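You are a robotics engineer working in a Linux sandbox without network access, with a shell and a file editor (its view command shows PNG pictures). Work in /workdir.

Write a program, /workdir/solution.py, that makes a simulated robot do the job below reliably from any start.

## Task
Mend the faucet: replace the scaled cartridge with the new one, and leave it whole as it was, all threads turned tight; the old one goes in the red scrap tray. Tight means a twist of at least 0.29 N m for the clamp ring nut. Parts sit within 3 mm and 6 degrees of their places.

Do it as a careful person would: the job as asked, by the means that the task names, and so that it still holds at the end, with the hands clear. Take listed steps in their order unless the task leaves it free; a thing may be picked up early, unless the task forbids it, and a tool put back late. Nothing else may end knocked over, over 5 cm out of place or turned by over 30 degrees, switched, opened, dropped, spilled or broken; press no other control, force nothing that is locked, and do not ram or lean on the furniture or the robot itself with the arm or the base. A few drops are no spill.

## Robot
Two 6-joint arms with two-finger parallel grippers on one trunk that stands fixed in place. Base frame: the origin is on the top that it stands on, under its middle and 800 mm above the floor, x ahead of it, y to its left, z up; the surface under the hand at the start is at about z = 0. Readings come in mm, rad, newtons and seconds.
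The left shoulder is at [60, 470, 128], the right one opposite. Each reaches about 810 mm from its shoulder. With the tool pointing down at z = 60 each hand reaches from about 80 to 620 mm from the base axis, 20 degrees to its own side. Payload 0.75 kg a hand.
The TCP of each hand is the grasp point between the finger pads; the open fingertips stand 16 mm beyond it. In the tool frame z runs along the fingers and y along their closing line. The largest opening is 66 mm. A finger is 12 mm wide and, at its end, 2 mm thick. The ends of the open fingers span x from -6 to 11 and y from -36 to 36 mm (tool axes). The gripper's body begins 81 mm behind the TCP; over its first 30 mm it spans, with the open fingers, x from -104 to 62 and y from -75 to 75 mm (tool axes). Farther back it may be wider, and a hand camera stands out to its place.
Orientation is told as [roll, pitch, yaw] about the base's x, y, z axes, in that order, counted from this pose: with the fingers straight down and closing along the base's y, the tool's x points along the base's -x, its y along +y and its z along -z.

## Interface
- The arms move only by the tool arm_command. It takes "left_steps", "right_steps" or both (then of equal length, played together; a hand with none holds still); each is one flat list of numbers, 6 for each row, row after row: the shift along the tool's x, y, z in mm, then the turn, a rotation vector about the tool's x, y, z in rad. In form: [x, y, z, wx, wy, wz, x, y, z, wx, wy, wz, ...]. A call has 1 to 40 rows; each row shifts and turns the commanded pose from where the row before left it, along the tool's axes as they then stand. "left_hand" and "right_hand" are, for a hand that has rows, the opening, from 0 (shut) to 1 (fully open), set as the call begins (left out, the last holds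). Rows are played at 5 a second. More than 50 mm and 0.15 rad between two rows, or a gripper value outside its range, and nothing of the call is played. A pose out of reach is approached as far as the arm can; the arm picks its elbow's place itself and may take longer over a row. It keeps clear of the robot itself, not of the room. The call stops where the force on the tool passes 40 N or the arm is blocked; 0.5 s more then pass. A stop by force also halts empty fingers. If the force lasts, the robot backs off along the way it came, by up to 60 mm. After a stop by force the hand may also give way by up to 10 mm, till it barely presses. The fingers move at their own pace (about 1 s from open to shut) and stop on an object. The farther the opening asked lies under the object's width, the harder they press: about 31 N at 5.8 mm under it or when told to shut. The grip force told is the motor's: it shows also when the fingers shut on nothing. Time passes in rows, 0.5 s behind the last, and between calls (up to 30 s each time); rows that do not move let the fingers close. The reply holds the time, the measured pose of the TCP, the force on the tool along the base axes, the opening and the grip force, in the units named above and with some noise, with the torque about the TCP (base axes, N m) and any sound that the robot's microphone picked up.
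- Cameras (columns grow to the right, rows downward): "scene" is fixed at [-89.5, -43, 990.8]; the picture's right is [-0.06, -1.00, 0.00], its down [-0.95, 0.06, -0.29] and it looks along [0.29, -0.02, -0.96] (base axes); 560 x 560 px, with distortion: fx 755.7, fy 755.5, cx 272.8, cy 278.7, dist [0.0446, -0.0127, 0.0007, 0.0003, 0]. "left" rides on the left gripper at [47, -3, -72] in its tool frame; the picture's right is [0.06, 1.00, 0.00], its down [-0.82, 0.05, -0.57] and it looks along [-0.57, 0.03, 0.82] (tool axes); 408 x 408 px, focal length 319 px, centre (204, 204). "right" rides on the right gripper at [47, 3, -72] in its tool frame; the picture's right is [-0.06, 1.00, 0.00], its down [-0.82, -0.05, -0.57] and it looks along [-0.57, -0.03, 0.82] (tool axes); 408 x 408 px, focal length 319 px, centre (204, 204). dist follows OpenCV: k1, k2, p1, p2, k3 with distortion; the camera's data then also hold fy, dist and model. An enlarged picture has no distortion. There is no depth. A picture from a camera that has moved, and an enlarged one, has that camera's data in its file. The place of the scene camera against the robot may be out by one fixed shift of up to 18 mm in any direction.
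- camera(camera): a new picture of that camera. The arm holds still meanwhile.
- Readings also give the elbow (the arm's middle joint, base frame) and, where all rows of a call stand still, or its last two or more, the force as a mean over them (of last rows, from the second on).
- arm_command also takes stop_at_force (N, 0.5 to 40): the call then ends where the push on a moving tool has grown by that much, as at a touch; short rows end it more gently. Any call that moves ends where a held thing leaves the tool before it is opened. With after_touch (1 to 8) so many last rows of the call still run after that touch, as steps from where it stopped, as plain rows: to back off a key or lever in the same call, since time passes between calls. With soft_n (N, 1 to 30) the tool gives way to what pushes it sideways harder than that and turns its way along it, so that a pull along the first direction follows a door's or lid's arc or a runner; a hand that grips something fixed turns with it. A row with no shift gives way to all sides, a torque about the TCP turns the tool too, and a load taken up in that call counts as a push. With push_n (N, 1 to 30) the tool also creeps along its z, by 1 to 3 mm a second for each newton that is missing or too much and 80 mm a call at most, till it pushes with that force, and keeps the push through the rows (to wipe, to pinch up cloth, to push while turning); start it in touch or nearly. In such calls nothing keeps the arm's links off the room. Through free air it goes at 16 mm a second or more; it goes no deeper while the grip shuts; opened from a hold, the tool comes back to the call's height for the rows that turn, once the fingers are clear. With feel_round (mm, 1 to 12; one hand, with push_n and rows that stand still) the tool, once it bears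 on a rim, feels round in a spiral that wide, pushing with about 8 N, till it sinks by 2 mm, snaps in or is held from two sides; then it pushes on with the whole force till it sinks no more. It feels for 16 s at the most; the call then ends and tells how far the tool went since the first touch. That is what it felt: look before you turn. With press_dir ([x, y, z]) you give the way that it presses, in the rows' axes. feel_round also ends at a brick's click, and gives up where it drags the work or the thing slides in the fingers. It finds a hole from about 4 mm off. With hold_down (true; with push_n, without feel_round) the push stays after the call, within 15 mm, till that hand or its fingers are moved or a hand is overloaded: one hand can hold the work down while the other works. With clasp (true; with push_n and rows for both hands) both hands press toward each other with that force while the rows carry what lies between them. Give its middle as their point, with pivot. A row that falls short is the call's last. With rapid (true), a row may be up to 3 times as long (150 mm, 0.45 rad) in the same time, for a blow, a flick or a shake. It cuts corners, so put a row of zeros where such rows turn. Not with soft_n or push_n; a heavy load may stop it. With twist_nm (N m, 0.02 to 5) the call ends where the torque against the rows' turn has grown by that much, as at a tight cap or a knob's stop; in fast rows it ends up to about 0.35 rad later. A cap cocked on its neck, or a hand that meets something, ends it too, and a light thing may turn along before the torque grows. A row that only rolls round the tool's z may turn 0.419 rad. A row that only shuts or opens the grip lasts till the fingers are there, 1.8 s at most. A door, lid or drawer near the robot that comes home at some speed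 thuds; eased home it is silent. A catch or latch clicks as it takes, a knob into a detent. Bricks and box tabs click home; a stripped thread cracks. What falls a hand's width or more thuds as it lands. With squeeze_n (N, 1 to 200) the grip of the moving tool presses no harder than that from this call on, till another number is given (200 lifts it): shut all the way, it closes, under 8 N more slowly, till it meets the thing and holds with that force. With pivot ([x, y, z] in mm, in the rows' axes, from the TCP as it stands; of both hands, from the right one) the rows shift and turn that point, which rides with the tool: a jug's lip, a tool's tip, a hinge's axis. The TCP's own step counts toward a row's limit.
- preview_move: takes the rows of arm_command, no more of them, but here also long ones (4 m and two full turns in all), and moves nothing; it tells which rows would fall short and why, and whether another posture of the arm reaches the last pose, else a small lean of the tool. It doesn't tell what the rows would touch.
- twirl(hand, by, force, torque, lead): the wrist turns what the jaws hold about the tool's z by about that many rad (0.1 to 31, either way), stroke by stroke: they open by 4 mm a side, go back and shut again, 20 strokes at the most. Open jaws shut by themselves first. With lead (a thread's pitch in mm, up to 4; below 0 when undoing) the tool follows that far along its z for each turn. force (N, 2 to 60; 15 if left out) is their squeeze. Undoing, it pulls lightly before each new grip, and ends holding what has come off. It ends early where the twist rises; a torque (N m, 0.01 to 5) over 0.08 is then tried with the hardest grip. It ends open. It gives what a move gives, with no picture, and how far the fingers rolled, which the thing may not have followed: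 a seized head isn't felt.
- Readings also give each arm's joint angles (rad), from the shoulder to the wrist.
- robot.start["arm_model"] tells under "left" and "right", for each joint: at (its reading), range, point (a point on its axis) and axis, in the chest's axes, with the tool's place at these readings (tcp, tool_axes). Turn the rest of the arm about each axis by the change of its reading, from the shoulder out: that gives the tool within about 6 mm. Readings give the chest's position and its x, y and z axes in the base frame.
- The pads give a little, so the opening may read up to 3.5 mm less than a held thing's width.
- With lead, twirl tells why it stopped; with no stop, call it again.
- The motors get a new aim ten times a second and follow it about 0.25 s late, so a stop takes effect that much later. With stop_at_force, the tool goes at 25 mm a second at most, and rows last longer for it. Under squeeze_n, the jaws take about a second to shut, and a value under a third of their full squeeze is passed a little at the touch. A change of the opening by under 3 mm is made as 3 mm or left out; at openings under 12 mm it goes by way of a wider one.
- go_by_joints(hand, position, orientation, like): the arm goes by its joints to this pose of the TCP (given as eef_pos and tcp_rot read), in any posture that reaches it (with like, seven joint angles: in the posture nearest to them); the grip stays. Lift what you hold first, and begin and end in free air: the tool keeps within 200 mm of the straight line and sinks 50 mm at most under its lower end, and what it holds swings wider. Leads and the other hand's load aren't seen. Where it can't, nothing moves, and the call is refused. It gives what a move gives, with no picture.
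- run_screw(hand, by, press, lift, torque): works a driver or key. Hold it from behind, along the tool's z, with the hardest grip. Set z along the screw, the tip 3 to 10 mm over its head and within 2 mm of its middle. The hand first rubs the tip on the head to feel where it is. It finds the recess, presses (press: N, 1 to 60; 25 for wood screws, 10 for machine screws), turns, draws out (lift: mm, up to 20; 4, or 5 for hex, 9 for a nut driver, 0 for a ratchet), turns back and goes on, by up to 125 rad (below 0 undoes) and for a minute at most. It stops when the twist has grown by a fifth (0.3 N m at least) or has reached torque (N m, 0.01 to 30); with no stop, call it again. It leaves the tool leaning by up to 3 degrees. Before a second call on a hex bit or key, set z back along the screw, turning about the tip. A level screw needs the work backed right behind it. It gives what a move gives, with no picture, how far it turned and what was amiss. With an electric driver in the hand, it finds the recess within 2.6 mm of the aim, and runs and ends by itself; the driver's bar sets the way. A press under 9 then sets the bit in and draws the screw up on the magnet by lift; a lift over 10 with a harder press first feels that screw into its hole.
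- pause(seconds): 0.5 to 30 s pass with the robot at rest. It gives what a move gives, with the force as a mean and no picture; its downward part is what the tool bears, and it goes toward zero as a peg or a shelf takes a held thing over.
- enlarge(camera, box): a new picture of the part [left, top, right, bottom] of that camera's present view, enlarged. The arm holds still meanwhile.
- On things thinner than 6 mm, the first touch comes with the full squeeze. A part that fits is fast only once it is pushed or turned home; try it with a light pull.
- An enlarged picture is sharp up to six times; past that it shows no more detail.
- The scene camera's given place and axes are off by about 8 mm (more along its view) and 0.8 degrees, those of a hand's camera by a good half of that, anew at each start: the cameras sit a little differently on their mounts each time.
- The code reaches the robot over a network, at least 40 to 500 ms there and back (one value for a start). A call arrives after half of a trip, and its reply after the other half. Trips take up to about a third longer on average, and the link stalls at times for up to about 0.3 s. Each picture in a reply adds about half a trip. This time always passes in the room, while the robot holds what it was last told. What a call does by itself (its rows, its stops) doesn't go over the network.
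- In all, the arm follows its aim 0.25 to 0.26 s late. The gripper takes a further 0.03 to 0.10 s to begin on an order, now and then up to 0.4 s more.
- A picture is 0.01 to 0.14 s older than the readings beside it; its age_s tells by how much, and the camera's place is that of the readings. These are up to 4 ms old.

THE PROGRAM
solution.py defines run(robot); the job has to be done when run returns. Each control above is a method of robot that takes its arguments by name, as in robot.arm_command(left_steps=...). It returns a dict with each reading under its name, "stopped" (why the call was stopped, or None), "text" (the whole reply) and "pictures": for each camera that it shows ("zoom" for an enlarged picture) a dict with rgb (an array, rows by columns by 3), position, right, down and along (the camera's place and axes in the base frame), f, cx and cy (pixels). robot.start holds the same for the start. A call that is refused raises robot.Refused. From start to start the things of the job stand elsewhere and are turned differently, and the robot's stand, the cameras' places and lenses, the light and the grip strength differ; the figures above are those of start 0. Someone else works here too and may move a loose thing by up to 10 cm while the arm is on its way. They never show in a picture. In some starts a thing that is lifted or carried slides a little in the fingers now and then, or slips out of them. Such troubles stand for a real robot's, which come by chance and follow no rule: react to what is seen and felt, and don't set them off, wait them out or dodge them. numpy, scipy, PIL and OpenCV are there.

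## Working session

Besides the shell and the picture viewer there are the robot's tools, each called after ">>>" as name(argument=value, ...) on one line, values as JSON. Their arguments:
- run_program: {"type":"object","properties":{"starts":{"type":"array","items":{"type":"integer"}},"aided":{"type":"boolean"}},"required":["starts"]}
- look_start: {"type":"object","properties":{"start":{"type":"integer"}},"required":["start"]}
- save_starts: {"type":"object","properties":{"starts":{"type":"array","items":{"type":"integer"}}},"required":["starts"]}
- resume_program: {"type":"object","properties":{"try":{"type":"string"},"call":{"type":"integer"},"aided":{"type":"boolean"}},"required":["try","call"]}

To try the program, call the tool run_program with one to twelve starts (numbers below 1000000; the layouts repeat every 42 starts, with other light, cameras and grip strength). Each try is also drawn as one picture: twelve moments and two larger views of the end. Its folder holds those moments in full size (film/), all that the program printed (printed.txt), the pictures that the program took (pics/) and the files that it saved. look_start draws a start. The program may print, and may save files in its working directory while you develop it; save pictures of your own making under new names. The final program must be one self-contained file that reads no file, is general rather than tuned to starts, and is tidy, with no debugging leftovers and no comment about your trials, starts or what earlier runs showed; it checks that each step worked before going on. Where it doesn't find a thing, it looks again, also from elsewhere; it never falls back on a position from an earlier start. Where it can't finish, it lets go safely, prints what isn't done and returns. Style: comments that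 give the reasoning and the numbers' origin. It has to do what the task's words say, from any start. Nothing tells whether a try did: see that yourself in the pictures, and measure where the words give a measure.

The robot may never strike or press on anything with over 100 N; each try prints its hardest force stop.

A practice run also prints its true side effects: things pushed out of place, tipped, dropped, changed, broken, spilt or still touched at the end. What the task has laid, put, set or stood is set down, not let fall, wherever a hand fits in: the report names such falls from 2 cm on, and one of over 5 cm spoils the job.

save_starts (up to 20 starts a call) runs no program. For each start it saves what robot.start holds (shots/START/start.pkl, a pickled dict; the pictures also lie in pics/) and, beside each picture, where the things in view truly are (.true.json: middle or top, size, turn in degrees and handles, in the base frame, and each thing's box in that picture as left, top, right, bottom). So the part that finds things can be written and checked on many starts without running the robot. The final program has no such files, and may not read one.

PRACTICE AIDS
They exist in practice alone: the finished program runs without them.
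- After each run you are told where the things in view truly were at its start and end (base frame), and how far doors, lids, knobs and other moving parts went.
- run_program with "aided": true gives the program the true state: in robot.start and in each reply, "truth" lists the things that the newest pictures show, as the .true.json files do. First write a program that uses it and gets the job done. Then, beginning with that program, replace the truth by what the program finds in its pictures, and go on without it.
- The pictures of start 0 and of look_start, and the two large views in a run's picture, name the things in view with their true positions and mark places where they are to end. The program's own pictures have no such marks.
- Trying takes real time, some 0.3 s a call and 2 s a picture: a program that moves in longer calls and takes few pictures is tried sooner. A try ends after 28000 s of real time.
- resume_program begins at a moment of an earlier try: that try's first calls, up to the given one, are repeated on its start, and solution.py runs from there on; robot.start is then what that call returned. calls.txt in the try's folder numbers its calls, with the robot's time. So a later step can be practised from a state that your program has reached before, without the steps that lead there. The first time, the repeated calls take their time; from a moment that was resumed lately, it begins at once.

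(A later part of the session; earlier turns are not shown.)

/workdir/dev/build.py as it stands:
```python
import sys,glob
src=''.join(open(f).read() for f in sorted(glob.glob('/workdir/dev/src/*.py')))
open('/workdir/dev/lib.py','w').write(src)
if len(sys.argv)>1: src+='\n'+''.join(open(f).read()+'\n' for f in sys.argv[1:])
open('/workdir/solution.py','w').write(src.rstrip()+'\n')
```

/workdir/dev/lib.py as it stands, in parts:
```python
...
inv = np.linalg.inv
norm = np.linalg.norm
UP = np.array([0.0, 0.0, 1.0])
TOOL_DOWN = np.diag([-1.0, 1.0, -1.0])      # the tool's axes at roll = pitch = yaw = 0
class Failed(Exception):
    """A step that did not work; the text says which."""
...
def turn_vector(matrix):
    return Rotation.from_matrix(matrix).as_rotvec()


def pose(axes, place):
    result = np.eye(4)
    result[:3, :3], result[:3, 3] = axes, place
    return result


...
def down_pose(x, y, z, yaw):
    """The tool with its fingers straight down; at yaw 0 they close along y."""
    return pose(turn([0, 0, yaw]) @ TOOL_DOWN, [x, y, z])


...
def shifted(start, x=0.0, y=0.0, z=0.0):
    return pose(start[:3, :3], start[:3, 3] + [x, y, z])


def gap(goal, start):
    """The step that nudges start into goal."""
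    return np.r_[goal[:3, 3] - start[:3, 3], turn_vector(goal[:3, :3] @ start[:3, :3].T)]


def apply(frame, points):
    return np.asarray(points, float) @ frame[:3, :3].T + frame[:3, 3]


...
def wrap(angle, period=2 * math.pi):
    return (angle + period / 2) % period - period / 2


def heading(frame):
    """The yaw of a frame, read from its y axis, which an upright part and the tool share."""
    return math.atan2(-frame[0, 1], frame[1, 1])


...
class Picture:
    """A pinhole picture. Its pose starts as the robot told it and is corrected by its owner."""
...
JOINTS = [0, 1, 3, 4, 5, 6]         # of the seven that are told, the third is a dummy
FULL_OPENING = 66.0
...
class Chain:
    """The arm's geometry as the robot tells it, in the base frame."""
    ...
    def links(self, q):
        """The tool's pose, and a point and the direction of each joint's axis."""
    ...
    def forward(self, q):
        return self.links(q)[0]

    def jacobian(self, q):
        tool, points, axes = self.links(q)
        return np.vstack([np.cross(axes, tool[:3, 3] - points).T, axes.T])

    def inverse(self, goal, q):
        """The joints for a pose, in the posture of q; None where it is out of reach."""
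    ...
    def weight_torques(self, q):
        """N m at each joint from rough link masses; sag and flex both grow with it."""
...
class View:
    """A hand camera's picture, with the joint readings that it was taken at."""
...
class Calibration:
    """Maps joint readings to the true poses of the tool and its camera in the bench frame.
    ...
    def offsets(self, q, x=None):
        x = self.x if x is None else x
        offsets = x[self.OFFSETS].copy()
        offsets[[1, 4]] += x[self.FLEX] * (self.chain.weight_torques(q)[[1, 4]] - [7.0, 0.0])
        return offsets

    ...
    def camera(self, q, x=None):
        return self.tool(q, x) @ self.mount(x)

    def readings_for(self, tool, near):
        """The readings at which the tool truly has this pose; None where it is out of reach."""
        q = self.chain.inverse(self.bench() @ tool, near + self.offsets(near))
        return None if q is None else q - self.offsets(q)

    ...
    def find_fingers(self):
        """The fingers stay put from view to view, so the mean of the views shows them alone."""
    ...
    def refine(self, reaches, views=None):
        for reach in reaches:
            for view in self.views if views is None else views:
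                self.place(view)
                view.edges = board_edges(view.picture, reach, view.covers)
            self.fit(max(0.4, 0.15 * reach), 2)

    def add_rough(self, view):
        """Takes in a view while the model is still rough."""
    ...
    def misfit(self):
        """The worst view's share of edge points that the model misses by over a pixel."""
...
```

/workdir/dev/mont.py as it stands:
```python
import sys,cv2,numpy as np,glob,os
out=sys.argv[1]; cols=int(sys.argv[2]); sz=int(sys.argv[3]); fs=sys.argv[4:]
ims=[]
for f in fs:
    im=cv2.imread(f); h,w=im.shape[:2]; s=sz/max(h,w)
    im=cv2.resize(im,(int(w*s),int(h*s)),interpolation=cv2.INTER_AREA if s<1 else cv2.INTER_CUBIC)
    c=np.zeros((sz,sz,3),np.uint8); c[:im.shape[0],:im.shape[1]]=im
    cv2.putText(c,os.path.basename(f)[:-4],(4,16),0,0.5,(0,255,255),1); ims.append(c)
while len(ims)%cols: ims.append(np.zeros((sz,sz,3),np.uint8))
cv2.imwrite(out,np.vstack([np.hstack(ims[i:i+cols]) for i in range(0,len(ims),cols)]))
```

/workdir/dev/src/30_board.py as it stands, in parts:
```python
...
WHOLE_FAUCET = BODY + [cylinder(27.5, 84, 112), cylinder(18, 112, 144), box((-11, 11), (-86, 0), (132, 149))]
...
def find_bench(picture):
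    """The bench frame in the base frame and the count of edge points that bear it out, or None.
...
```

View /workdir/dev/m2.png

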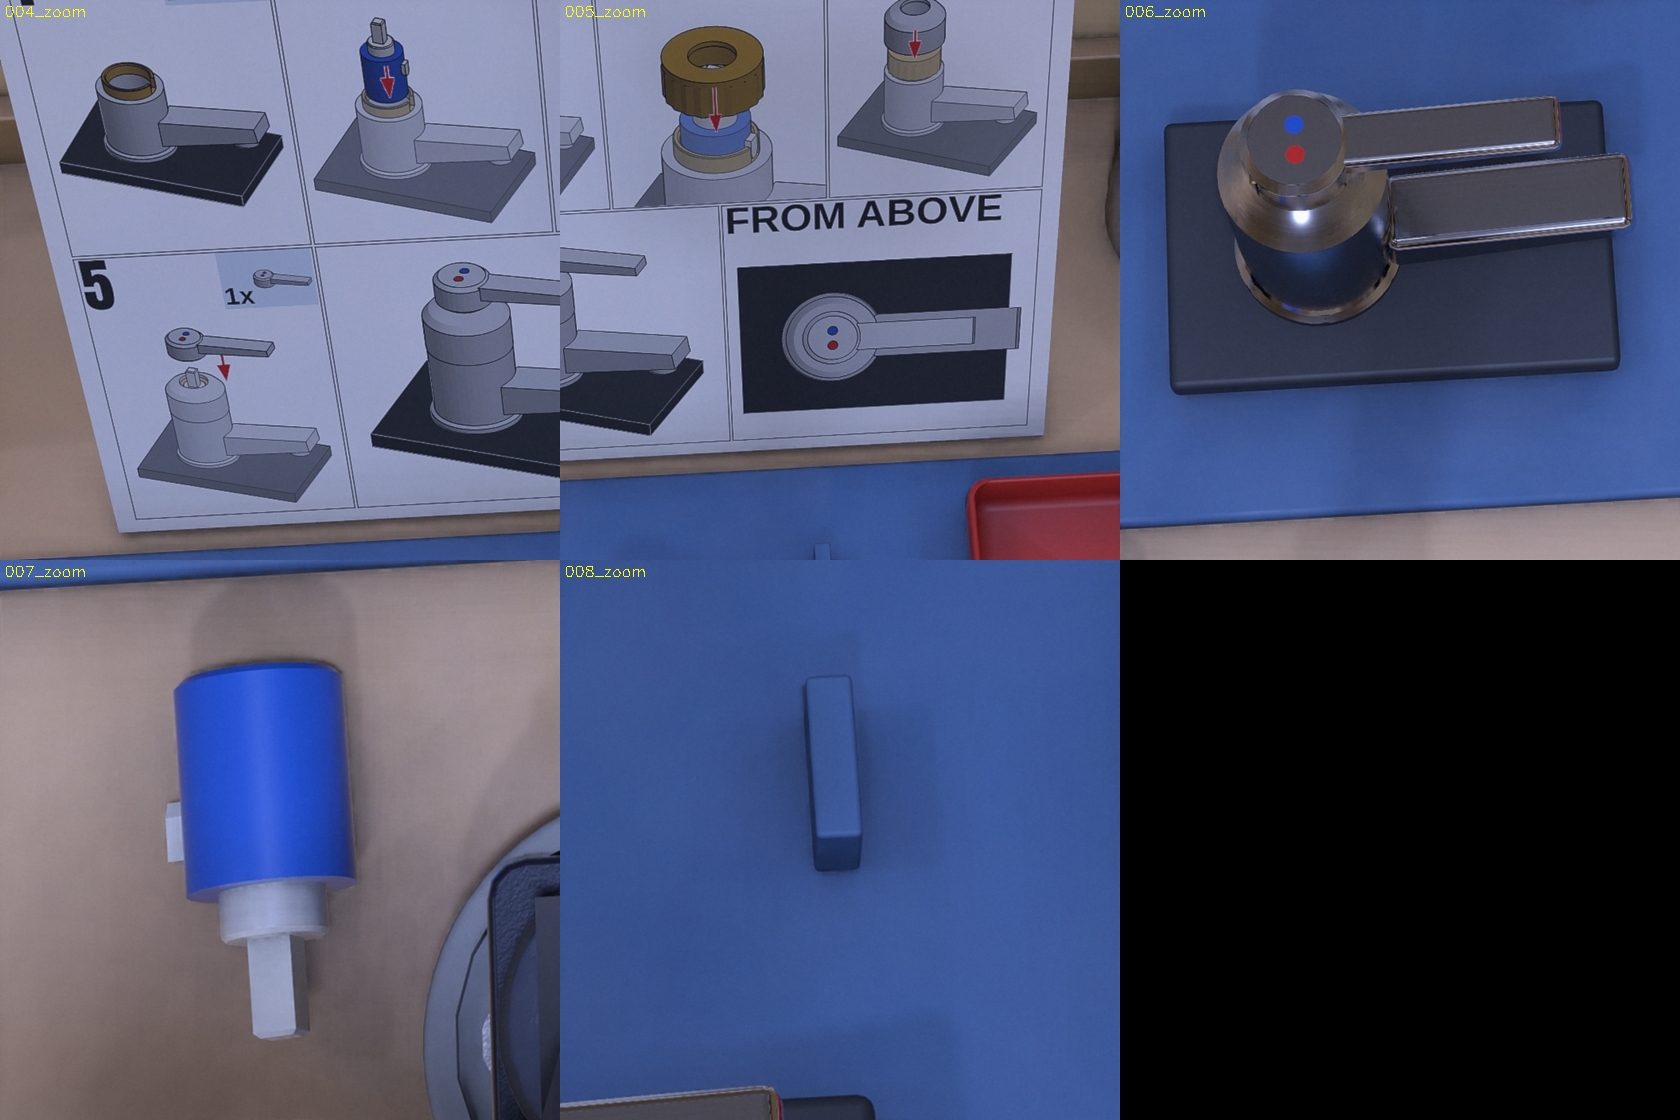

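```bash
cd /workdir; cat > dev/src/50_arm.py <<'EOF'
# ---------------------------------------------------------------------------------------------
# Moving a soft arm
# ---------------------------------------------------------------------------------------------

class Arm:
    """One arm, steered joint by joint, so that sag, friction and pushes can be allowed for.

    A joint is a spring between its aim and where it is. It trails the aim by its sag plus a band
    of friction in the direction of travel, and presses by whatever the aim lies beyond that."""

    STIFFNESS = np.array([60.0, 130.0, 100.0, 10.0, 37.0, 10.0])        # N m / rad
    SAG = np.array([0, -2.1, -2.7, 0, 0, 0]) * 1e-3                     # rad per N m of weight
    BAND = np.array([5, 11, 8, 2, 2.5, 6]) * 1e-3                       # rad

    def __init__(self, robot, side):
        self.robot, self.side = robot, side
        self.sign = 1 if side == "left" else -1
        self.chain = Chain(robot.start, side)
        self.read(robot.start)
        self.mount = inv(self.chain.forward(self.q)) @ Picture(robot.start["pictures"][side]).pose
        self.model = None
        self.aim = self.q.copy()
        self.way = np.zeros(6)                  # the direction in which each joint was last driven
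        self.learned = np.zeros((3, 6))         # lag beyond SAG and BAND, by that direction
        self.lost = True                        # the robot's commanded pose may differ from aim

    def read(self, reply):
        told = pose(Rotation.from_euler("xyz", reply[self.side + "_tcp_rot"]).as_matrix() @ TOOL_DOWN,
                    reply[self.side + "_eef_pos"])
        joints = np.array(reply[self.side + "_joint angles"])[JOINTS]
        self.q = self.chain.inverse(told, joints)
        if self.q is None:
            self.q = joints
        self.opening = reply[self.side + "_width"]
        self.squeeze = reply[self.side + "_finger_force"]
        self.moment = np.array(reply[self.side + "_moment"])

    def tool(self):
        return self.model.tool(self.q)

    def solve(self, tool, near=None, spare=0.0):
        """Joints for a true pose, or None; spare keeps the roll that far from its limits."""
        q = self.model.readings_for(tool, self.q if near is None else near)
        if q is None:
            return None
        q[5] = wrap(q[5])
        margin = np.array([0.05, 0.05, 0.05, 0.05, 0.05, 0.05 + spare])
        wrist = self.chain.links(q)[1][4]
        if norm(wrist - self.chain.shoulder) > 596 or (q < self.chain.limits[:, 0] + margin).any() \
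                or (q > self.chain.limits[:, 1] - margin).any():
            return None
        return q

    def lag(self, q, way):
        way = np.asarray(way)
        return self.SAG * self.chain.weight_torques(q) + self.BAND * way + self.learned[np.sign(way).astype(int), range(6)]

    def jump(self, told):
        """Goes to a pose as the robot reads it. This also makes the commanded pose known."""
        angles = Rotation.from_matrix(told[:3, :3] @ TOOL_DOWN).as_euler("xyz")
        self.read(self.robot.go_by_joints(hand=self.side, position=told[:3, 3].tolist(), orientation=angles.tolist()))
        self.aim, self.lost = self.chain.inverse(told, self.q), False

    def play(self, aims, **options):
        """Drives the joints' aims through a list. Returns why the robot stopped early, or None."""
        rows, reached, last, before = [], [], self.aim, self.chain.forward(self.aim)
        for aim in aims:
            step = gap(self.chain.forward(aim), before)
            rolls = np.abs(aim - last)[:5].max() < 1e-9
            count = int(max(norm(step[:3]) / 42, norm(step[3:]) / 0.135, abs(aim[5] - last[5]) / 0.135 * (not rolls))) + 1
            if rolls:
                count = int(abs(aim[5] - last[5]) / 0.3) + 1
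            for share in np.arange(1, count + 1) / count:
                reached.append(last + share * (aim - last))
                after = self.chain.forward(reached[-1])
                row = inv(before) @ after
                rows.append(np.r_[row[:3, 3] * (not rolls), turn_vector(row[:3, :3]) * [not rolls, not rolls, 1]])
                before = after
            last = aim
        for first in range(0, len(rows), 40):
            reply = self.robot.arm_command(**{self.side + "_steps": np.ravel(rows[first:first + 40]).tolist()}, **options)
            self.read(reply)
            self.aim = reached[first:first + 40][-1]
            if reply["stopped"]:
                self.aim, self.lost = self.q + self.lag(self.q, np.zeros(6)), True
                return reply["stopped"]
        return None

    def follow(self, path, extra=0.0):
        """Drives the joints themselves along a list of angles."""
        aims, last = [], self.q
        for q in path:
            self.way = np.where(np.abs(q - last) > 0.0012, np.sign(q - last), self.way)
            aims.append(q + self.lag(q, self.way) + extra)
            last = q
        return self.play(aims)

    def line(self, goal, stride):
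        """Joint angles along the straight way to a true pose."""
        end = self.solve(goal)
        if end is None:
            raise Failed("a pose is out of the %s arm's reach" % self.side)
        start, path = self.tool()[:3, 3], []
        count = int(max(norm(goal[:3, 3] - start) / stride, np.abs(end - self.q).max() / 0.12)) + 1
        for share in np.arange(1, count + 1) / count:
            blend = self.q + share * (end - self.q)
            q = self.model.readings_for(pose(self.model.tool(blend)[:3, :3], start + share * (goal[:3, 3] - start)), blend)
            path.append(blend if q is None else q)
        return path

    def move(self, goal, stride=35.0):
        path, before = self.line(goal, stride), self.q
        stopped = self.follow(path)
        if not stopped:
            clear = np.abs(path[-1] - (path[-2] if len(path) > 1 else before)) > 0.004
            rows = self.way.astype(int)
            self.learned[rows, range(6)] += 0.3 * clear * np.clip(path[-1] - self.q, -0.01, 0.01)
        return stopped

    def trim(self, goal, point):
        """Puts a point of the tool over its goal with the wrist alone, which has little friction."""
        tool = self.tool()
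        slopes = self.chain.jacobian(self.q + self.model.offsets(self.q))[:, 3:]
        spin = self.model.bench()[:3, :3].T @ slopes[3:]
        shift = self.model.bench()[:3, :3].T @ slopes[:3] + np.cross(spin.T, tool[:3, :3] @ point).T
        miss = np.r_[(apply(goal, point) - apply(tool, point))[:2], gap(goal, tool)[3:] @ tool[:3, 2]]
        step = np.r_[0, 0, 0, np.linalg.lstsq(np.vstack([shift[:2], tool[:3, 2] @ spin]), miss, rcond=0.001)[0]]
        way = np.where(np.abs(step) > 0.001, np.sign(step), self.way)
        aim = self.aim + step + self.BAND * (way - self.way) * 0.8
        self.way = way
        self.play([aim])

    def settle(self, goal, point=(0, 0, 0), within=0.5):
        """Closes in on a pose until a point of the tool is over its place within so many mm."""
        point = np.asarray(point, float)
        for _ in range(4):
            q = self.solve(goal)
            miss = q - self.q
            far = np.abs(miss) > [0.003, 0.004, 0.005, 0.004, 0.004, 0.008]
            if not far[:3].any():
                break
            way = np.where(far, np.sign(miss), self.way)
            aim = np.where(way == self.way, self.aim + 0.85 * miss, q + self.lag(q, way) - 0.15 * miss)
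            self.way = way
            self.play([np.where(far, aim, self.aim)])
        for _ in range(4):
            tool = self.tool()
            if norm((apply(goal, point) - apply(tool, point))[:2]) < within and abs(gap(goal, tool)[5]) < 0.012:
                break
            self.trim(goal, point)

    def give(self, force, q=None):
        """How far the aims must lead for the tool to push with this force (N, bench axes)."""
        slopes = self.chain.jacobian(self.q if q is None else q)[:3]
        return slopes.T @ (self.model.bench()[:3, :3] @ force) * 1e-3 / self.STIFFNESS

    def grip(self, width, **options):
        return self.play([self.aim] * 2, **{self.side + "_hand": min(1.0, width / FULL_OPENING)}, **options)

    def view(self, covers):
        return View(Picture(self.robot.camera(camera=self.side)["pictures"][self.side]), self.q, self.opening, covers)


EOF
cat > dev/harness.py <<'EOF'
# ---- development harness ----
import pickle, os, time
np.set_printoptions(precision=2, suppress=True, linewidth=200)
LOG = []
class Rec:
    def __init__(s, robot, n=0):
        s._r = robot; s.start = robot.start; s.Refused = robot.Refused; s.n = n; s.last = robot.start; s.truth = {}
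    def __getattr__(s, name):
        if name.startswith('_'): raise AttributeError(name)
        f = getattr(s._r, name)
        def g(**k):
            s.n += 1
            r = f(**k)
            if 'clock' in r: s.last = r
            for t in r.get('truth') or []: s.truth[t['name']] = t
            LOG.append(dict(n=s.n, name=name, args=k, r={a: b for a, b in r.items()}))
            return r
        return g
    def __getstate__(s): return {}
def st(a, tag=''):
    r = a.robot.last; T = a.tool(); z = T[:3, 2]
    print(f"{a.robot.n:4d} {tag:10s} p{T[:3,3].round(1)} tilt{(z[:2]*57.3).round(1)} yaw {heading(T)*57.3:.1f} w {a.opening:.1f}/{a.squeeze:.0f} F{np.array(r[a.side+'_contact_force'])} M{a.moment} lag{((a.aim-a.q)*1000).round().astype(int)} {r['stopped'] or ''} {sound(r)}")
def sound(r):
    return ' '.join(l for l in r['text'].split('\n') if 'sound' in l.lower() or 'heard' in l.lower())
def savelog(name='log.pkl'): pickle.dump(LOG, open(name, 'wb'))
def checkpoint(name, robot, obj):
    pickle.dump((robot.n, obj), open(name + '.pkl', 'wb')); print('checkpoint', name, 'after call', robot.n)
EOF
cat > dev/e1.py <<'EOF'
def calibrate(arm, bench):
    arm.model = m = Calibration(arm.chain, arm.mount, bench)
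    s = arm.sign; nat = -s*math.pi/2
    for x,y,z,yaw in [(0,70,215,0),(-20,30,205,0.9),(20,30,205,-0.9),(0,0,195,2.2),(0,0,195,-2.2),(60,130,150,0.3*s),(0,30,185,0)]:
        arm.move(down_pose(x,y*s,z,nat+yaw)); 
        m.add_rough(arm.view(WHOLE_FAUCET)); st(arm,'view')
        if len(m.views)==3: m.find_fingers()
    m.refine((12,6)); m.find_fingers(); m.refine((4,3,3))
    print('x',m.x[:6]*1000,m.x[6:9],m.bench()[:3,3],m.misfit(),np.abs([v.slack for v in m.views]).max(0), [len(v.edges[0]) for v in m.views])
def run(robot):
    robot=Rec(robot)
    try:
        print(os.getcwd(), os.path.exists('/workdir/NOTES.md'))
        arms={s:Arm(robot,s) for s in('left','right')}
        for a in arms.values(): a.jump(down_pose(250,330*a.sign,300,-a.sign*0.6))
        bench,n=find_bench(Picture(robot.camera(camera='scene')['pictures']['scene']))
        print(bench[:2,3],n)
        a=arms['left' if bench[1,3]>25 else 'right']
        calibrate(a,bench)
        nat=-a.sign*math.pi/2
        G=down_pose(0,0,175,nat); a.move(G); st(a,'move'); a.settle(G); st(a,'settle')
        for z in (160,150,141):
            G=down_pose(0,0,z,nat); a.move(G); st(a,'move'); a.settle(G); st(a,'settle')
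        a.view([])
        a.grip(0); st(a,'grip'); a.grip(0); st(a,'grip'); a.view([])
        checkpoint('c1',robot,(arms,bench))
        q0=a.q.copy(); z0=a.tool()[2,3]
        up=np.sign(a.solve(shifted(a.tool(),z=5))-a.q)
        for F in (0,2,4,6,8,11,14,17,20,24,28):
            a.way=up
            a.play([q0+a.lag(q0,up*[0,1,1,0,0,0])+a.give(UP*F)]); st(a,f'pull{F}')
            if a.tool()[2,3]>z0+12: break
        a.move(down_pose(0,0,185,nat)); st(a,'up'); a.view([])
        print(robot.last['text'])
    finally: savelog()
EOF
python3 dev/build.py dev/harness.py dev/e1.py; python3 -c "import solution"
```

```text
(no output)
```

>>> run_program(starts=[2], aided=true)

```text
start 2: the program crashed; ended at 54 s after 37 calls; force stops 0; side effects: mt lever is still touched; picture: runs/009_start2/film.png
truly, at the start (base frame, mm): new cartridge middle [238.0, 282.0, 46.0], turned 109.0 degrees; dome cover middle [200.0, 50.0, 102.0], turned -90.0 degrees; faucet handle middle [200.0, 16.0, 136.0], turned -90.0 degrees; scrap top [300.0, -180.0, 13.0], turned -90.0 degrees; faucet body middle [200.0, 22.0, 52.0], turned -90.0 degrees; red scrap tray middle [300.0, -180.0, 23.0], turned -90.0 degrees; blue work board middle [240.0, 40.0, 13.0], turned -90.0 degrees; faucet leaflet middle [483.0, 40.0, 133.0], turned -90.0 degrees; measuring jug middle [470.0, 370.0, 73.0], turned 140.0 degrees; glass cleaner spray trigger middle [463.0, 515.0, 225.0], turned to -0.0 degrees (shut 0.0, open 20.0); new toilet roll middle [510.0, -270.0, 57.0], turned 0.0 degrees; glass cleaner spray middle [500.0, 515.0, 135.0], turned 0.0 degrees; mug middle [300.0, 570.0, 48.0], turned 0.0 degrees
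truly, at the end (base frame, mm): new cartridge middle [238.0, 282.0, 46.0], turned 109.0 degrees; dome cover middle [200.0, 50.0, 102.0], turned -90.0 degrees; faucet handle middle [200.0, 17.0, 136.0], turned -90.0 degrees; scrap top [300.0, -180.0, 13.0], turned -90.0 degrees; faucet body middle [200.0, 22.0, 52.0], turned -90.0 degrees; blue work board middle [240.0, 40.0, 13.0], turned -90.0 degrees; faucet leaflet middle [483.0, 40.0, 133.0], turned -90.0 degrees; red scrap tray middle [300.0, -180.0, 23.0], turned -90.0 degrees; check stamp middle [400.0, -360.0, 35.0], turned -90.0 degrees; cleaning check card middle [230.0, -440.0, 0.0], turned -88.0 degrees; new toilet roll middle [510.0, -270.0, 57.0], turned 0.0 degrees; ink pad middle [414.0, -525.0, 7.0], turned 0.0 degrees; measuring jug middle [470.0, 370.0, 73.0], turned 140.0 degrees
truly, parts that move: glass cleaner spray trigger turns from 0 (shut) to 20 (open) degrees: -0 at the start, -0 to -0 on the way, -0 at the end; bathroom cleaner spray trigger turns from 0 (shut) to 20 (open) degrees: -0 at the start, -0 to -0 on the way, -0 at the end; ink pad lid turns from 0 (shut) to 180 (open) degrees: 180 at the start, 180 to 180 on the way, 180 at the end
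2.9 151.5] tilt[-0.2  0. ] yaw -72.9 w 66.0/0 F[ 4.6 -6.3  1.3] M[ 0.14 -0.01 -0.1 ] lag[ -3 -18  -2   1  -9   9]  
  17 view       p[ -0.9  28.9 185.2] tilt[-0.1 -0. ] yaw -89.9 w 66.0/0 F[-3.9  8.  -3.1] M[-0.11  0.01  0.1 ] lag[  3  -5 -18   0   3 -12]  
x [  2.19  11.23  -7.79 -62.55 -18.82  10.58] [-4.1   5.16  0.91] [211.89  53.05  -1.4 ] 0.01 [0.16 0.24 0.14 0.   0.   0.  ] [300, 172, 184, 133, 122, 184, 239]
  18 move       p[ -0.2   1.7 175.2] tilt[-0.1  0.3] yaw -90.0 w 66.0/0 F[-2.5  8.5 -3.5] M[-0.1  -0.02 -0.11] lag[  5  -3 -22  -2  -1   8]  
  22 settle     p[ -0.6   1.6 175.7] tilt[-0.2  0.8] yaw -89.9 w 66.0/0 F[ 0.2  0.8 -0.2] M[-0.16  0.04 -0.07] lag[  3  -9 -12   0  -3   4]  
  23 move       p[ -1.1   0.4 161.2] tilt[-0.1  0.1] yaw -90.1 w 66.0/0 F[ 1.1 -1.7  2.6] M[ 0.13 -0.04  0.05] lag[ 3 -3 -1  1 -9 -9]  
  25 settle     p[ -0.3   0.  158.2] tilt[ 0. -0.] yaw -90.1 w 66.0/0 F[ 1.9 -3.1  2.9] M[ 0.12 -0.05 -0.12] lag[ 3 -5 -9  3 -2  5]  
  26 move       p[ -1.   -0.4 150.4] tilt[ 0.  -0.5] yaw -89.9 w 66.0/0 F[ 1.2 -1.3  4. ] M[ 0.13 -0.05 -0.11] lag[ 3  0 -9  1  3  5]  
  28 settle     p[ -0.   -0.2 148.8] tilt[0.1 0.2] yaw -90.0 w 66.0/0 F[-2.4  8.7 -1.1] M[ 0.08  0.1  -0.07] lag[  2  -3 -19  -1  -4   5]  
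  29 move       p[ -0.4   0.7 141.4] tilt[0.1 0.2] yaw -90.0 w 66.0/0 F[-0.2 -0.5  3.8] M[ 0.1  -0.05  0.09] lag[ -6  -2  -5   6  -5 -11]  
  33 settle     p[  0.1   0.1 138. ] tilt[0.1 0. ] yaw -90.0 w 66.0/0 F[ 1.2 -3.5  1.5] M[-0.08  0.01 -0.07] lag[ -5  -5 -12   3   9   4]  
  35 grip       p[ -0.3   2.3 137.2] tilt[-0.1  0.6] yaw -89.9 w 34.8/34 F[-1.   4.6  0. ] M[-0.18 -0.2  -0.09] lag[ -4  -5 -15   2   3   3]  
  36 grip       p[ -0.3   2.3 137.2] tilt[-0.1  0.6] yaw -89.9 w 34.8/34 F[-1.1  4.2  0.3] M[-0.18 -0.25 -0.11] lag[ -4  -5 -15   2   3   3]  
Traceback (most recent call last):
  File "solution.py", line 785, in run
    checkpoint('c1',robot,(arms,bench))
    ~~~~~~~~~~^^^^^^^^^^^^^^^^^^^^^^^^^
  File "solution.py", line 758, in checkpoint
    pickle.dump((robot.n, obj), open(name + '.pkl', 'wb')); print('checkpoint', name, 'after call', robot.n)
    ~~~~~~~~~~~^^^^^^^^^^^^^^^^^^^^^^^^^^^^^^^^^^^^^^^^^^^
_pickle.PicklingError: Can't pickle <class '<run_path>.Arm'>: import of module '<run_path>' failed
```

```bash
cd /workdir; head -12 runs/009_start2/printed.txt; ls runs/009_start2/pics | grep png | tr '\n' ' '; python3 dev/mont.py dev/m0.png 2 816 runs/009_start2/pics/034_left.png runs/009_start2/pics/037_left.png; cat runs/009_start2/calls.txt | tail -8 | cut -c1-250
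```

```text
/workdir/runs/009_start2 True
[205.2   52.83] 441
   5 view       p[ 11.7  64.6 212.5] tilt[3.1 1.1] yaw -89.9 w 66.0/0 F[-2.7  7.  -3. ] M[ 0.17 -0.04  0.09] lag[  6  -6 -20  -3  -3  -2]  
   7 view       p[-25.8  31.5 202.3] tilt[ 0.2 -0. ] yaw -38.6 w 66.0/0 F[-1.7  7.1 -3.3] M[ 0.01 -0.04 -0.12] lag[  2  -6 -18   5  -1   5]  
   9 view       p[ 20.   31.5 204.6] tilt[-0.1  0.2] yaw -141.4 w 66.0/0 F[-4.3  8.5 -3.3] M[-0.07 -0.09  0.09] lag[ -4  -5 -21   1   1  -8]  
  11 view       p[ -0.7   1.1 195.8] tilt[-0.1 -0.1] yaw 36.1 w 66.0/0 F[-1.8  7.9 -2.3] M[-0.07  0.05 -0.09] lag[  5  -4 -22  -1   2   7]  
  13 view       p[ -1.1   0.5 196.1] tilt[-0.2  0.2] yaw 144.3 w 66.0/0 F[-1.   5.5 -2.2] M[0.07 0.03 0.1 ] lag[  3  -6 -15   1  -5 -13]  
  15 view       p[ 58.6 132.9 151.5] tilt[-0.2  0. ] yaw -72.9 w 66.0/0 F[ 4.6 -6.3  1.3] M[ 0.14 -0.01 -0.1 ] lag[ -3 -18  -2   1  -9   9]  
  17 view       p[ -0.9  28.9 185.2] tilt[-0.1 -0. ] yaw -89.9 w 66.0/0 F[-3.9  8.  -3.1] M[-0.11  0.01  0.1 ] lag[  3  -5 -18   0   3 -12]  
x [  2.19  11.23  -7.79 -62.55 -18.82  10.58] [-4.1   5.16  0.91] [211.89  53.05  -1.4 ] 0.01 [0.16 0.24 0.14 0.   0.   0.  ] [300, 172, 184, 133, 122, 184, 239]
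  18 move       p[ -0.2   1.7 175.2] tilt[-0.1  0.3] yaw -90.0 w 66.0/0 F[-2.5  8.5 -3.5] M[-0.1  -0.02 -0.11] lag[  5  -3 -22  -2  -1   8]  
  22 settle     p[ -0.6   1.6 175.7] tilt[-0.2  0.8] yaw -89.9 w 66.0/0 F[ 0.2  0.8 -0.2] M[-0.16  0.04 -0.07] lag[  3  -9 -12   0  -3   4]  
000_left.png 000_right.png 000_scene.png 003_scene.png 005_left.png 008_left.png 010_left.png 013_left.png 016_left.png 019_left.png 021_left.png 040_left.png 044_left.png 30 48.9 s arm_command
31 49.7 s arm_command
32 50.5 s arm_command
33 51.5 s arm_command
34 51.5 s camera
35 53.2 s arm_command
36 54.3 s arm_command
37 54.4 s camera[ WARN:0@0.007] global loadsave.cpp:275 findDecoder imread_('runs/009_start2/pics/034_left.png'): can't open/read file: check file path/integrity
Traceback (most recent call last):
  File "/workdir/dev/mont.py", line 5, in <module>
    im=cv2.imread(f); h,w=im.shape[:2]; s=sz/max(h,w)
                          ^^^^^^^^
AttributeError: 'NoneType' object has no attribute 'shape'
```

View /workdir/dev/m0.png

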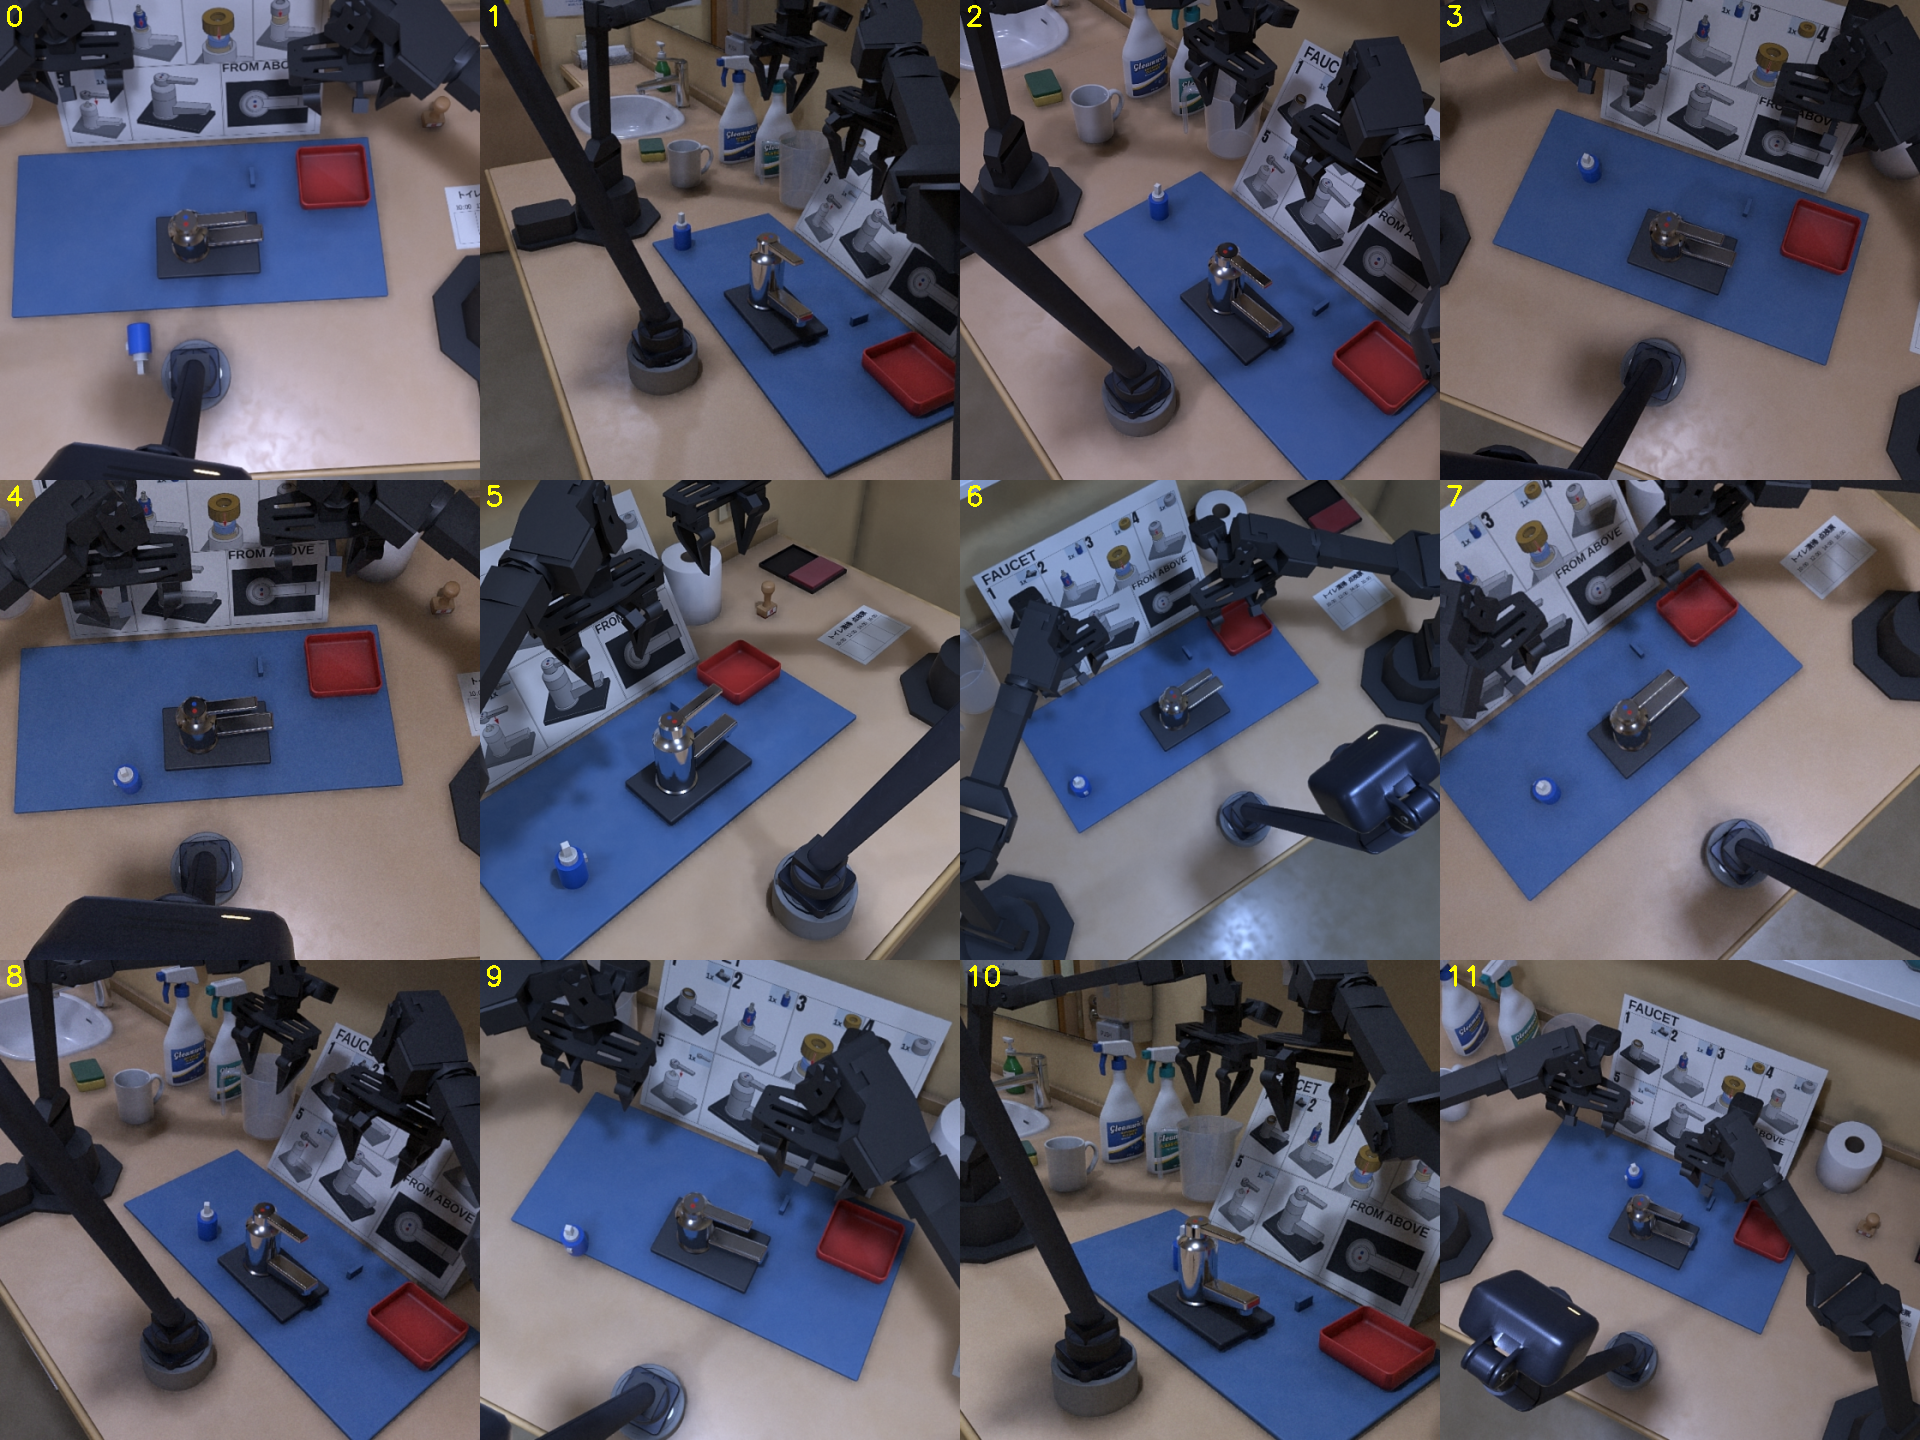

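```bash
cd /workdir; rm dev/m?.png; python3 dev/mont.py dev/m0.png 2 612 runs/009_start2/pics/040_left.png runs/009_start2/pics/044_left.png
```

```text
(no output)
```

View /workdir/dev/m0.png

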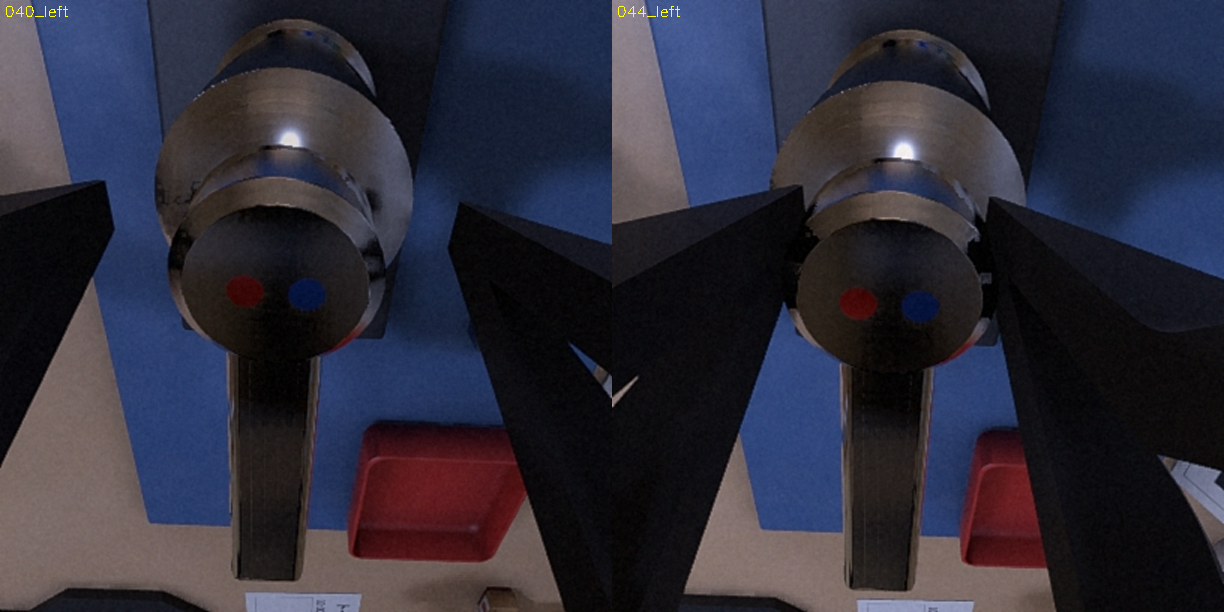

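```bash
cd /workdir; python3 - <<'EOF'
import re
p='dev/src/50_arm.py'; s=open(p).read()
a=s.index("        for _ in range(4):\n            q = self.solve(goal)"); b=s.index("        for _ in range(4):\n            tool = self.tool()")
s=s[:a]+s[b:]
open(p,'w').write(s)
p='dev/harness.py'; s=open(p).read()
s=s.replace("def checkpoint(name, robot, obj):\n","""import sys, types
def _register():
    m = types.ModuleType('lib'); m.__dict__.update(globals()); sys.modules['lib'] = m
    for v in list(globals().values()):
        if isinstance(v, type) and v.__module__ in ('<run_path>', 'solution'): v.__module__ = 'lib'
def restore(path, robot):
    _register()
    n, obj = pickle.load(open('/workdir/runs/' + path + '.pkl', 'rb'))
    rec = Rec(robot, n)
    return rec, obj
def checkpoint(name, robot, obj):
    _register()
""")
s=s.replace("    def __getstate__(s): return {}\n","    def __reduce__(s): return (dict, ())\n")
open(p,'w').write(s)
EOF
cat > dev/common.py <<'EOF'
def calibrate(arm, bench):
    arm.model = m = Calibration(arm.chain, arm.mount, bench)
    s = arm.sign; nat = -s*math.pi/2
    for x,y,z,yaw in [(0,70,215,0),(-20,30,205,0.9),(20,30,205,-0.9),(0,0,195,2.2),(0,0,195,-2.2),(60,130,150,0.3*s),(0,30,185,0)]:
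        arm.move(down_pose(x,y*s,z,nat+yaw))
        m.add_rough(arm.view(WHOLE_FAUCET))
        if len(m.views)==3: m.find_fingers()
    m.refine((12,6)); m.find_fingers(); m.refine((4,3,3))
    print('x',m.x[:6]*1000,m.x[6:9],m.bench()[:3,3],m.misfit(),np.abs([v.slack for v in m.views]).max(0), [len(v.edges[0]) for v in m.views])
PAD=np.array([3.,0,0])
def at(x,y,z,yaw,px=3.):
    G=down_pose(x,y,z,yaw); G[:3,3]-=G[:3,0]*px; return G
def snap(a,tag,zoom=None):
    p=a.robot.camera(camera=a.side)['pictures'][a.side] if zoom is None else a.robot.enlarge(camera=a.side,box=zoom)['pictures']['zoom']
    LOG[-1].update(tag=tag,q=a.q.copy(),cam=a.model.camera(a.q),tool=a.tool(),opening=a.opening,side=a.side)
    cv2.imwrite(f's{a.robot.n:03d}_{tag}.png',p['rgb'][...,::-1]); return p
def tr(robot,*names):
    for k,t in robot.truth.items():
        if any(n in k for n in names): print('   T',k,{a:b for a,b in t.items() if a not in('name','box')})
def pull(a,Fs,rise=12):
    q0=a.q.copy(); z0=a.tool()[2,3]
    up=np.sign(a.solve(shifted(a.tool(),z=5))-a.q)
    for F in Fs:
        a.way=up
        a.play([q0+a.lag(q0,up*[0,1,1,0,0,0])+a.give(UP*F)]); st(a,f'pull{F}')
        if a.tool()[2,3]>z0+rise: break
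EOF
cat > dev/e1.py <<'EOF'
def run(robot):
    robot=Rec(robot)
    try:
        arms={s:Arm(robot,s) for s in('left','right')}
        for a in arms.values(): a.jump(down_pose(250,330*a.sign,300,-a.sign*0.6))
        bench,n=find_bench(Picture(robot.camera(camera='scene')['pictures']['scene']))
        a=arms['left' if bench[1,3]>25 else 'right']
        calibrate(a,bench)
        checkpoint('c0',robot,(arms,bench))
        nat=-a.sign*math.pi/2
        for z in (165,140):
            G=at(0,0,z,nat); a.move(G); st(a,'move'); a.settle(G); st(a,'settle')
        snap(a,'open')
        a.grip(0); st(a,'grip'); snap(a,'grip')
        checkpoint('c1',robot,(arms,bench))
        pull(a,(0,2,4,6,8,11,14,17,20,24,28))
        a.move(at(0,0,185,nat)); st(a,'up'); snap(a,'up'); tr(robot,'handle','dome','cart','nut')
        print(robot.last['text'])
        checkpoint('c2',robot,(arms,bench))
    finally: savelog()
EOF
python3 dev/build.py dev/harness.py dev/common.py dev/e1.py; python3 -c "import solution"
```

```text
(no output)
```

>>> run_program(starts=[2], aided=true)

```text
start 2: the program ran to its end; ended at 54 s after 38 calls; force stops 0; side effects: mt lever is still touched; picture: runs/010_start2/film.png
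truly, at the start (base frame, mm): new cartridge middle [238.0, 282.0, 46.0], turned 109.0 degrees; dome cover middle [200.0, 50.0, 102.0], turned -90.0 degrees; faucet handle middle [200.0, 16.0, 136.0], turned -90.0 degrees; scrap top [300.0, -180.0, 13.0], turned -90.0 degrees; faucet body middle [200.0, 22.0, 52.0], turned -90.0 degrees; red scrap tray middle [300.0, -180.0, 23.0], turned -90.0 degrees; blue work board middle [240.0, 40.0, 13.0], turned -90.0 degrees; faucet leaflet middle [483.0, 40.0, 133.0], turned -90.0 degrees; measuring jug middle [470.0, 370.0, 73.0], turned 140.0 degrees; glass cleaner spray trigger middle [463.0, 515.0, 225.0], turned to -0.0 degrees (shut 0.0, open 20.0); new toilet roll middle [510.0, -270.0, 57.0], turned 0.0 degrees; glass cleaner spray middle [500.0, 515.0, 135.0], turned 0.0 degrees; mug middle [300.0, 570.0, 48.0], turned 0.0 degrees
truly, at the end (base frame, mm): new cartridge middle [238.0, 282.0, 46.0], turned 109.0 degrees; clamp ring nut middle [200.0, 50.0, 98.0], turned -90.0 degrees; dome cover middle [200.0, 50.0, 102.0], turned -90.0 degrees; faucet handle middle [200.0, 17.0, 183.0], turned -89.0 degrees; scaled cartridge middle [200.0, 48.0, 98.0], turned -90.0 degrees; scrap top [300.0, -180.0, 13.0], turned -90.0 degrees; faucet body middle [200.0, 21.0, 52.0], turned -90.0 degrees; blue work board middle [240.0, 40.0, 13.0], turned -90.0 degrees; faucet leaflet middle [483.0, 40.0, 133.0], turned -90.0 degrees; red scrap tray middle [300.0, -180.0, 23.0], turned -90.0 degrees; check stamp middle [400.0, -360.0, 35.0], turned -90.0 degrees; cleaning check card middle [230.0, -440.0, 0.0], turned -88.0 degrees; new toilet roll middle [510.0, -270.0, 57.0], turned 0.0 degrees; ink pad middle [414.0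, -525.0, 7.0], turned 0.0 degrees; measuring jug middle [470.0, 370.0, 73.0], turned 140.0 degrees
truly, parts that move: glass cleaner spray trigger turns from 0 (shut) to 20 (open) degrees: -0 at the start, -0 to -0 on the way, -0 at the end; bathroom cleaner spray trigger turns from 0 (shut) to 20 (open) degrees: -0 at the start, -0 to -0 on the way, -0 at the end; ink pad lid turns from 0 (shut) to 180 (open) degrees: 180 at the start, 180 to 180 on the way, 180 at the end
 -9  2 -5 -8]  
checkpoint c1 after call 30
  31 pull0      p[ -0.3  -2.  138. ] tilt[-0.1  0.4] yaw -90.2 w 34.8/33 F[ 1.7 -2.6 -4.8] M[0.04 0.   0.04] lag[  0 -25 -17   1  -2  -1]  
  32 pull2      p[  0.1  -2.3 140.4] tilt[-0.   0.1] yaw -90.2 w 34.8/33 F[-0.8  1.8 -3.7] M[-0.12  0.05 -0.01] lag[  0 -28 -19   4  -4  -1]  heard: pop
  33 pull4      p[ -0.   -2.3 141.9] tilt[-0.   0.1] yaw -90.1 w 34.8/33 F[ 0.8 -0.4 -6.3] M[-0.05  0.03 -0.07] lag[  0 -33 -23   6  -7  -3]  
  34 pull6      p[ -0.2  -2.1 145.3] tilt[ 0.1 -0.3] yaw -90.0 w 34.8/33 F[-0.1  2.4 -6.4] M[-0.01  0.04 -0.02] lag[  0 -32 -29   8  -7  -4]  
  35 pull8      p[  0.3  -2.4 147.5] tilt[-0.1 -0.4] yaw -89.9 w 34.8/33 F[ 0.8  2.4 -7. ] M[-0.01 -0.07  0.03] lag[  3 -39 -28   6 -14  -3]  
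  36 pull11     p[  0.8  -8.5 162. ] tilt[ 0.5 -3.3] yaw -89.8 w 34.8/33 F[ 1.1 -0.2 -4.3] M[-0.05 -0.08 -0.01] lag[  2 -27 -21   4   0  -4]  
  37 up         p[ -0.5  -1.7 185.1] tilt[-0.1  0.2] yaw -89.3 w 34.8/33 F[-3.3 10.1 -4.9] M[-0.09  0.02 -0.04] lag[  4  -2 -23  -2   0  -5]  
   T new cartridge {'centre': [238.0, 282.0, 46.0], 'size': [38.0, 35.0, 74.0], 'yaw': 109.0, 'tilt': 0, 'foot_top_z': [9.0, 83.0]}
   T dome cover {'centre': [200.0, 50.0, 102.0], 'size': [55.0, 55.0, 36.0], 'yaw': -90.0, 'tilt': 0, 'foot_top_z': [84.0, 120.0]}
   T faucet handle {'centre': [200.0, 17.0, 183.0], 'size': [103.0, 36.0, 27.0], 'yaw': -89.0, 'tilt': 0, 'foot_top_z': [169.0, 197.0]}
   T clamp ring nut {'centre': [200.0, 50.0, 98.0], 'size': [49.0, 49.0, 22.0], 'yaw': -90.0, 'tilt': 0, 'foot_top_z': [87.0, 109.0]}
   T scaled cartridge {'centre': [200.0, 48.0, 98.0], 'size': [38.0, 35.0, 74.0], 'yaw': -90.0, 'tilt': 0, 'foot_top_z': [61.0, 135.0]}
clock: 53.7
left_eef_pos: [198.4, 53.2, 186.5]
left_tcp_rot: [-0.065, -0.003, -1.555]
left_contact_force: [-3.3, 10.1, -4.9]
left_moment: [-0.09, 0.02, -0.04]
left_width: 34.8
left_finger_force: 32.8
left_joint angles: [1.222, 0.29, 0.0, 1.323, 0.061, 1.548, -0.335]
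left_elbow: [109.0, 336.0, 399.0]
right_eef_pos: [250.0, -329.9, 296.1]
right_tcp_rot: [0.0, 0.016, 0.6]
right_contact_force: [0.5, 1.5, 0.9]
right_moment: [-0.02, 0.01, -0.03]
right_width: 66.0
right_finger_force: 0.0
right_joint angles: [0.635, -0.372, 0.0, 1.717, 0.0, 1.812, 0.035]
right_elbow: [17.1, -502.0, 428.8]
left joints allow a turn about the tool's z of: [2.618, -3.316]
chest position: [0.1, -0.0, 128.1]
chest axes: [[1.0, 0.0, 0.0], [0.0, 1.0, 0.0], [0.0, 0.0, 1.0]]
checkpoint c2 after call 38
```

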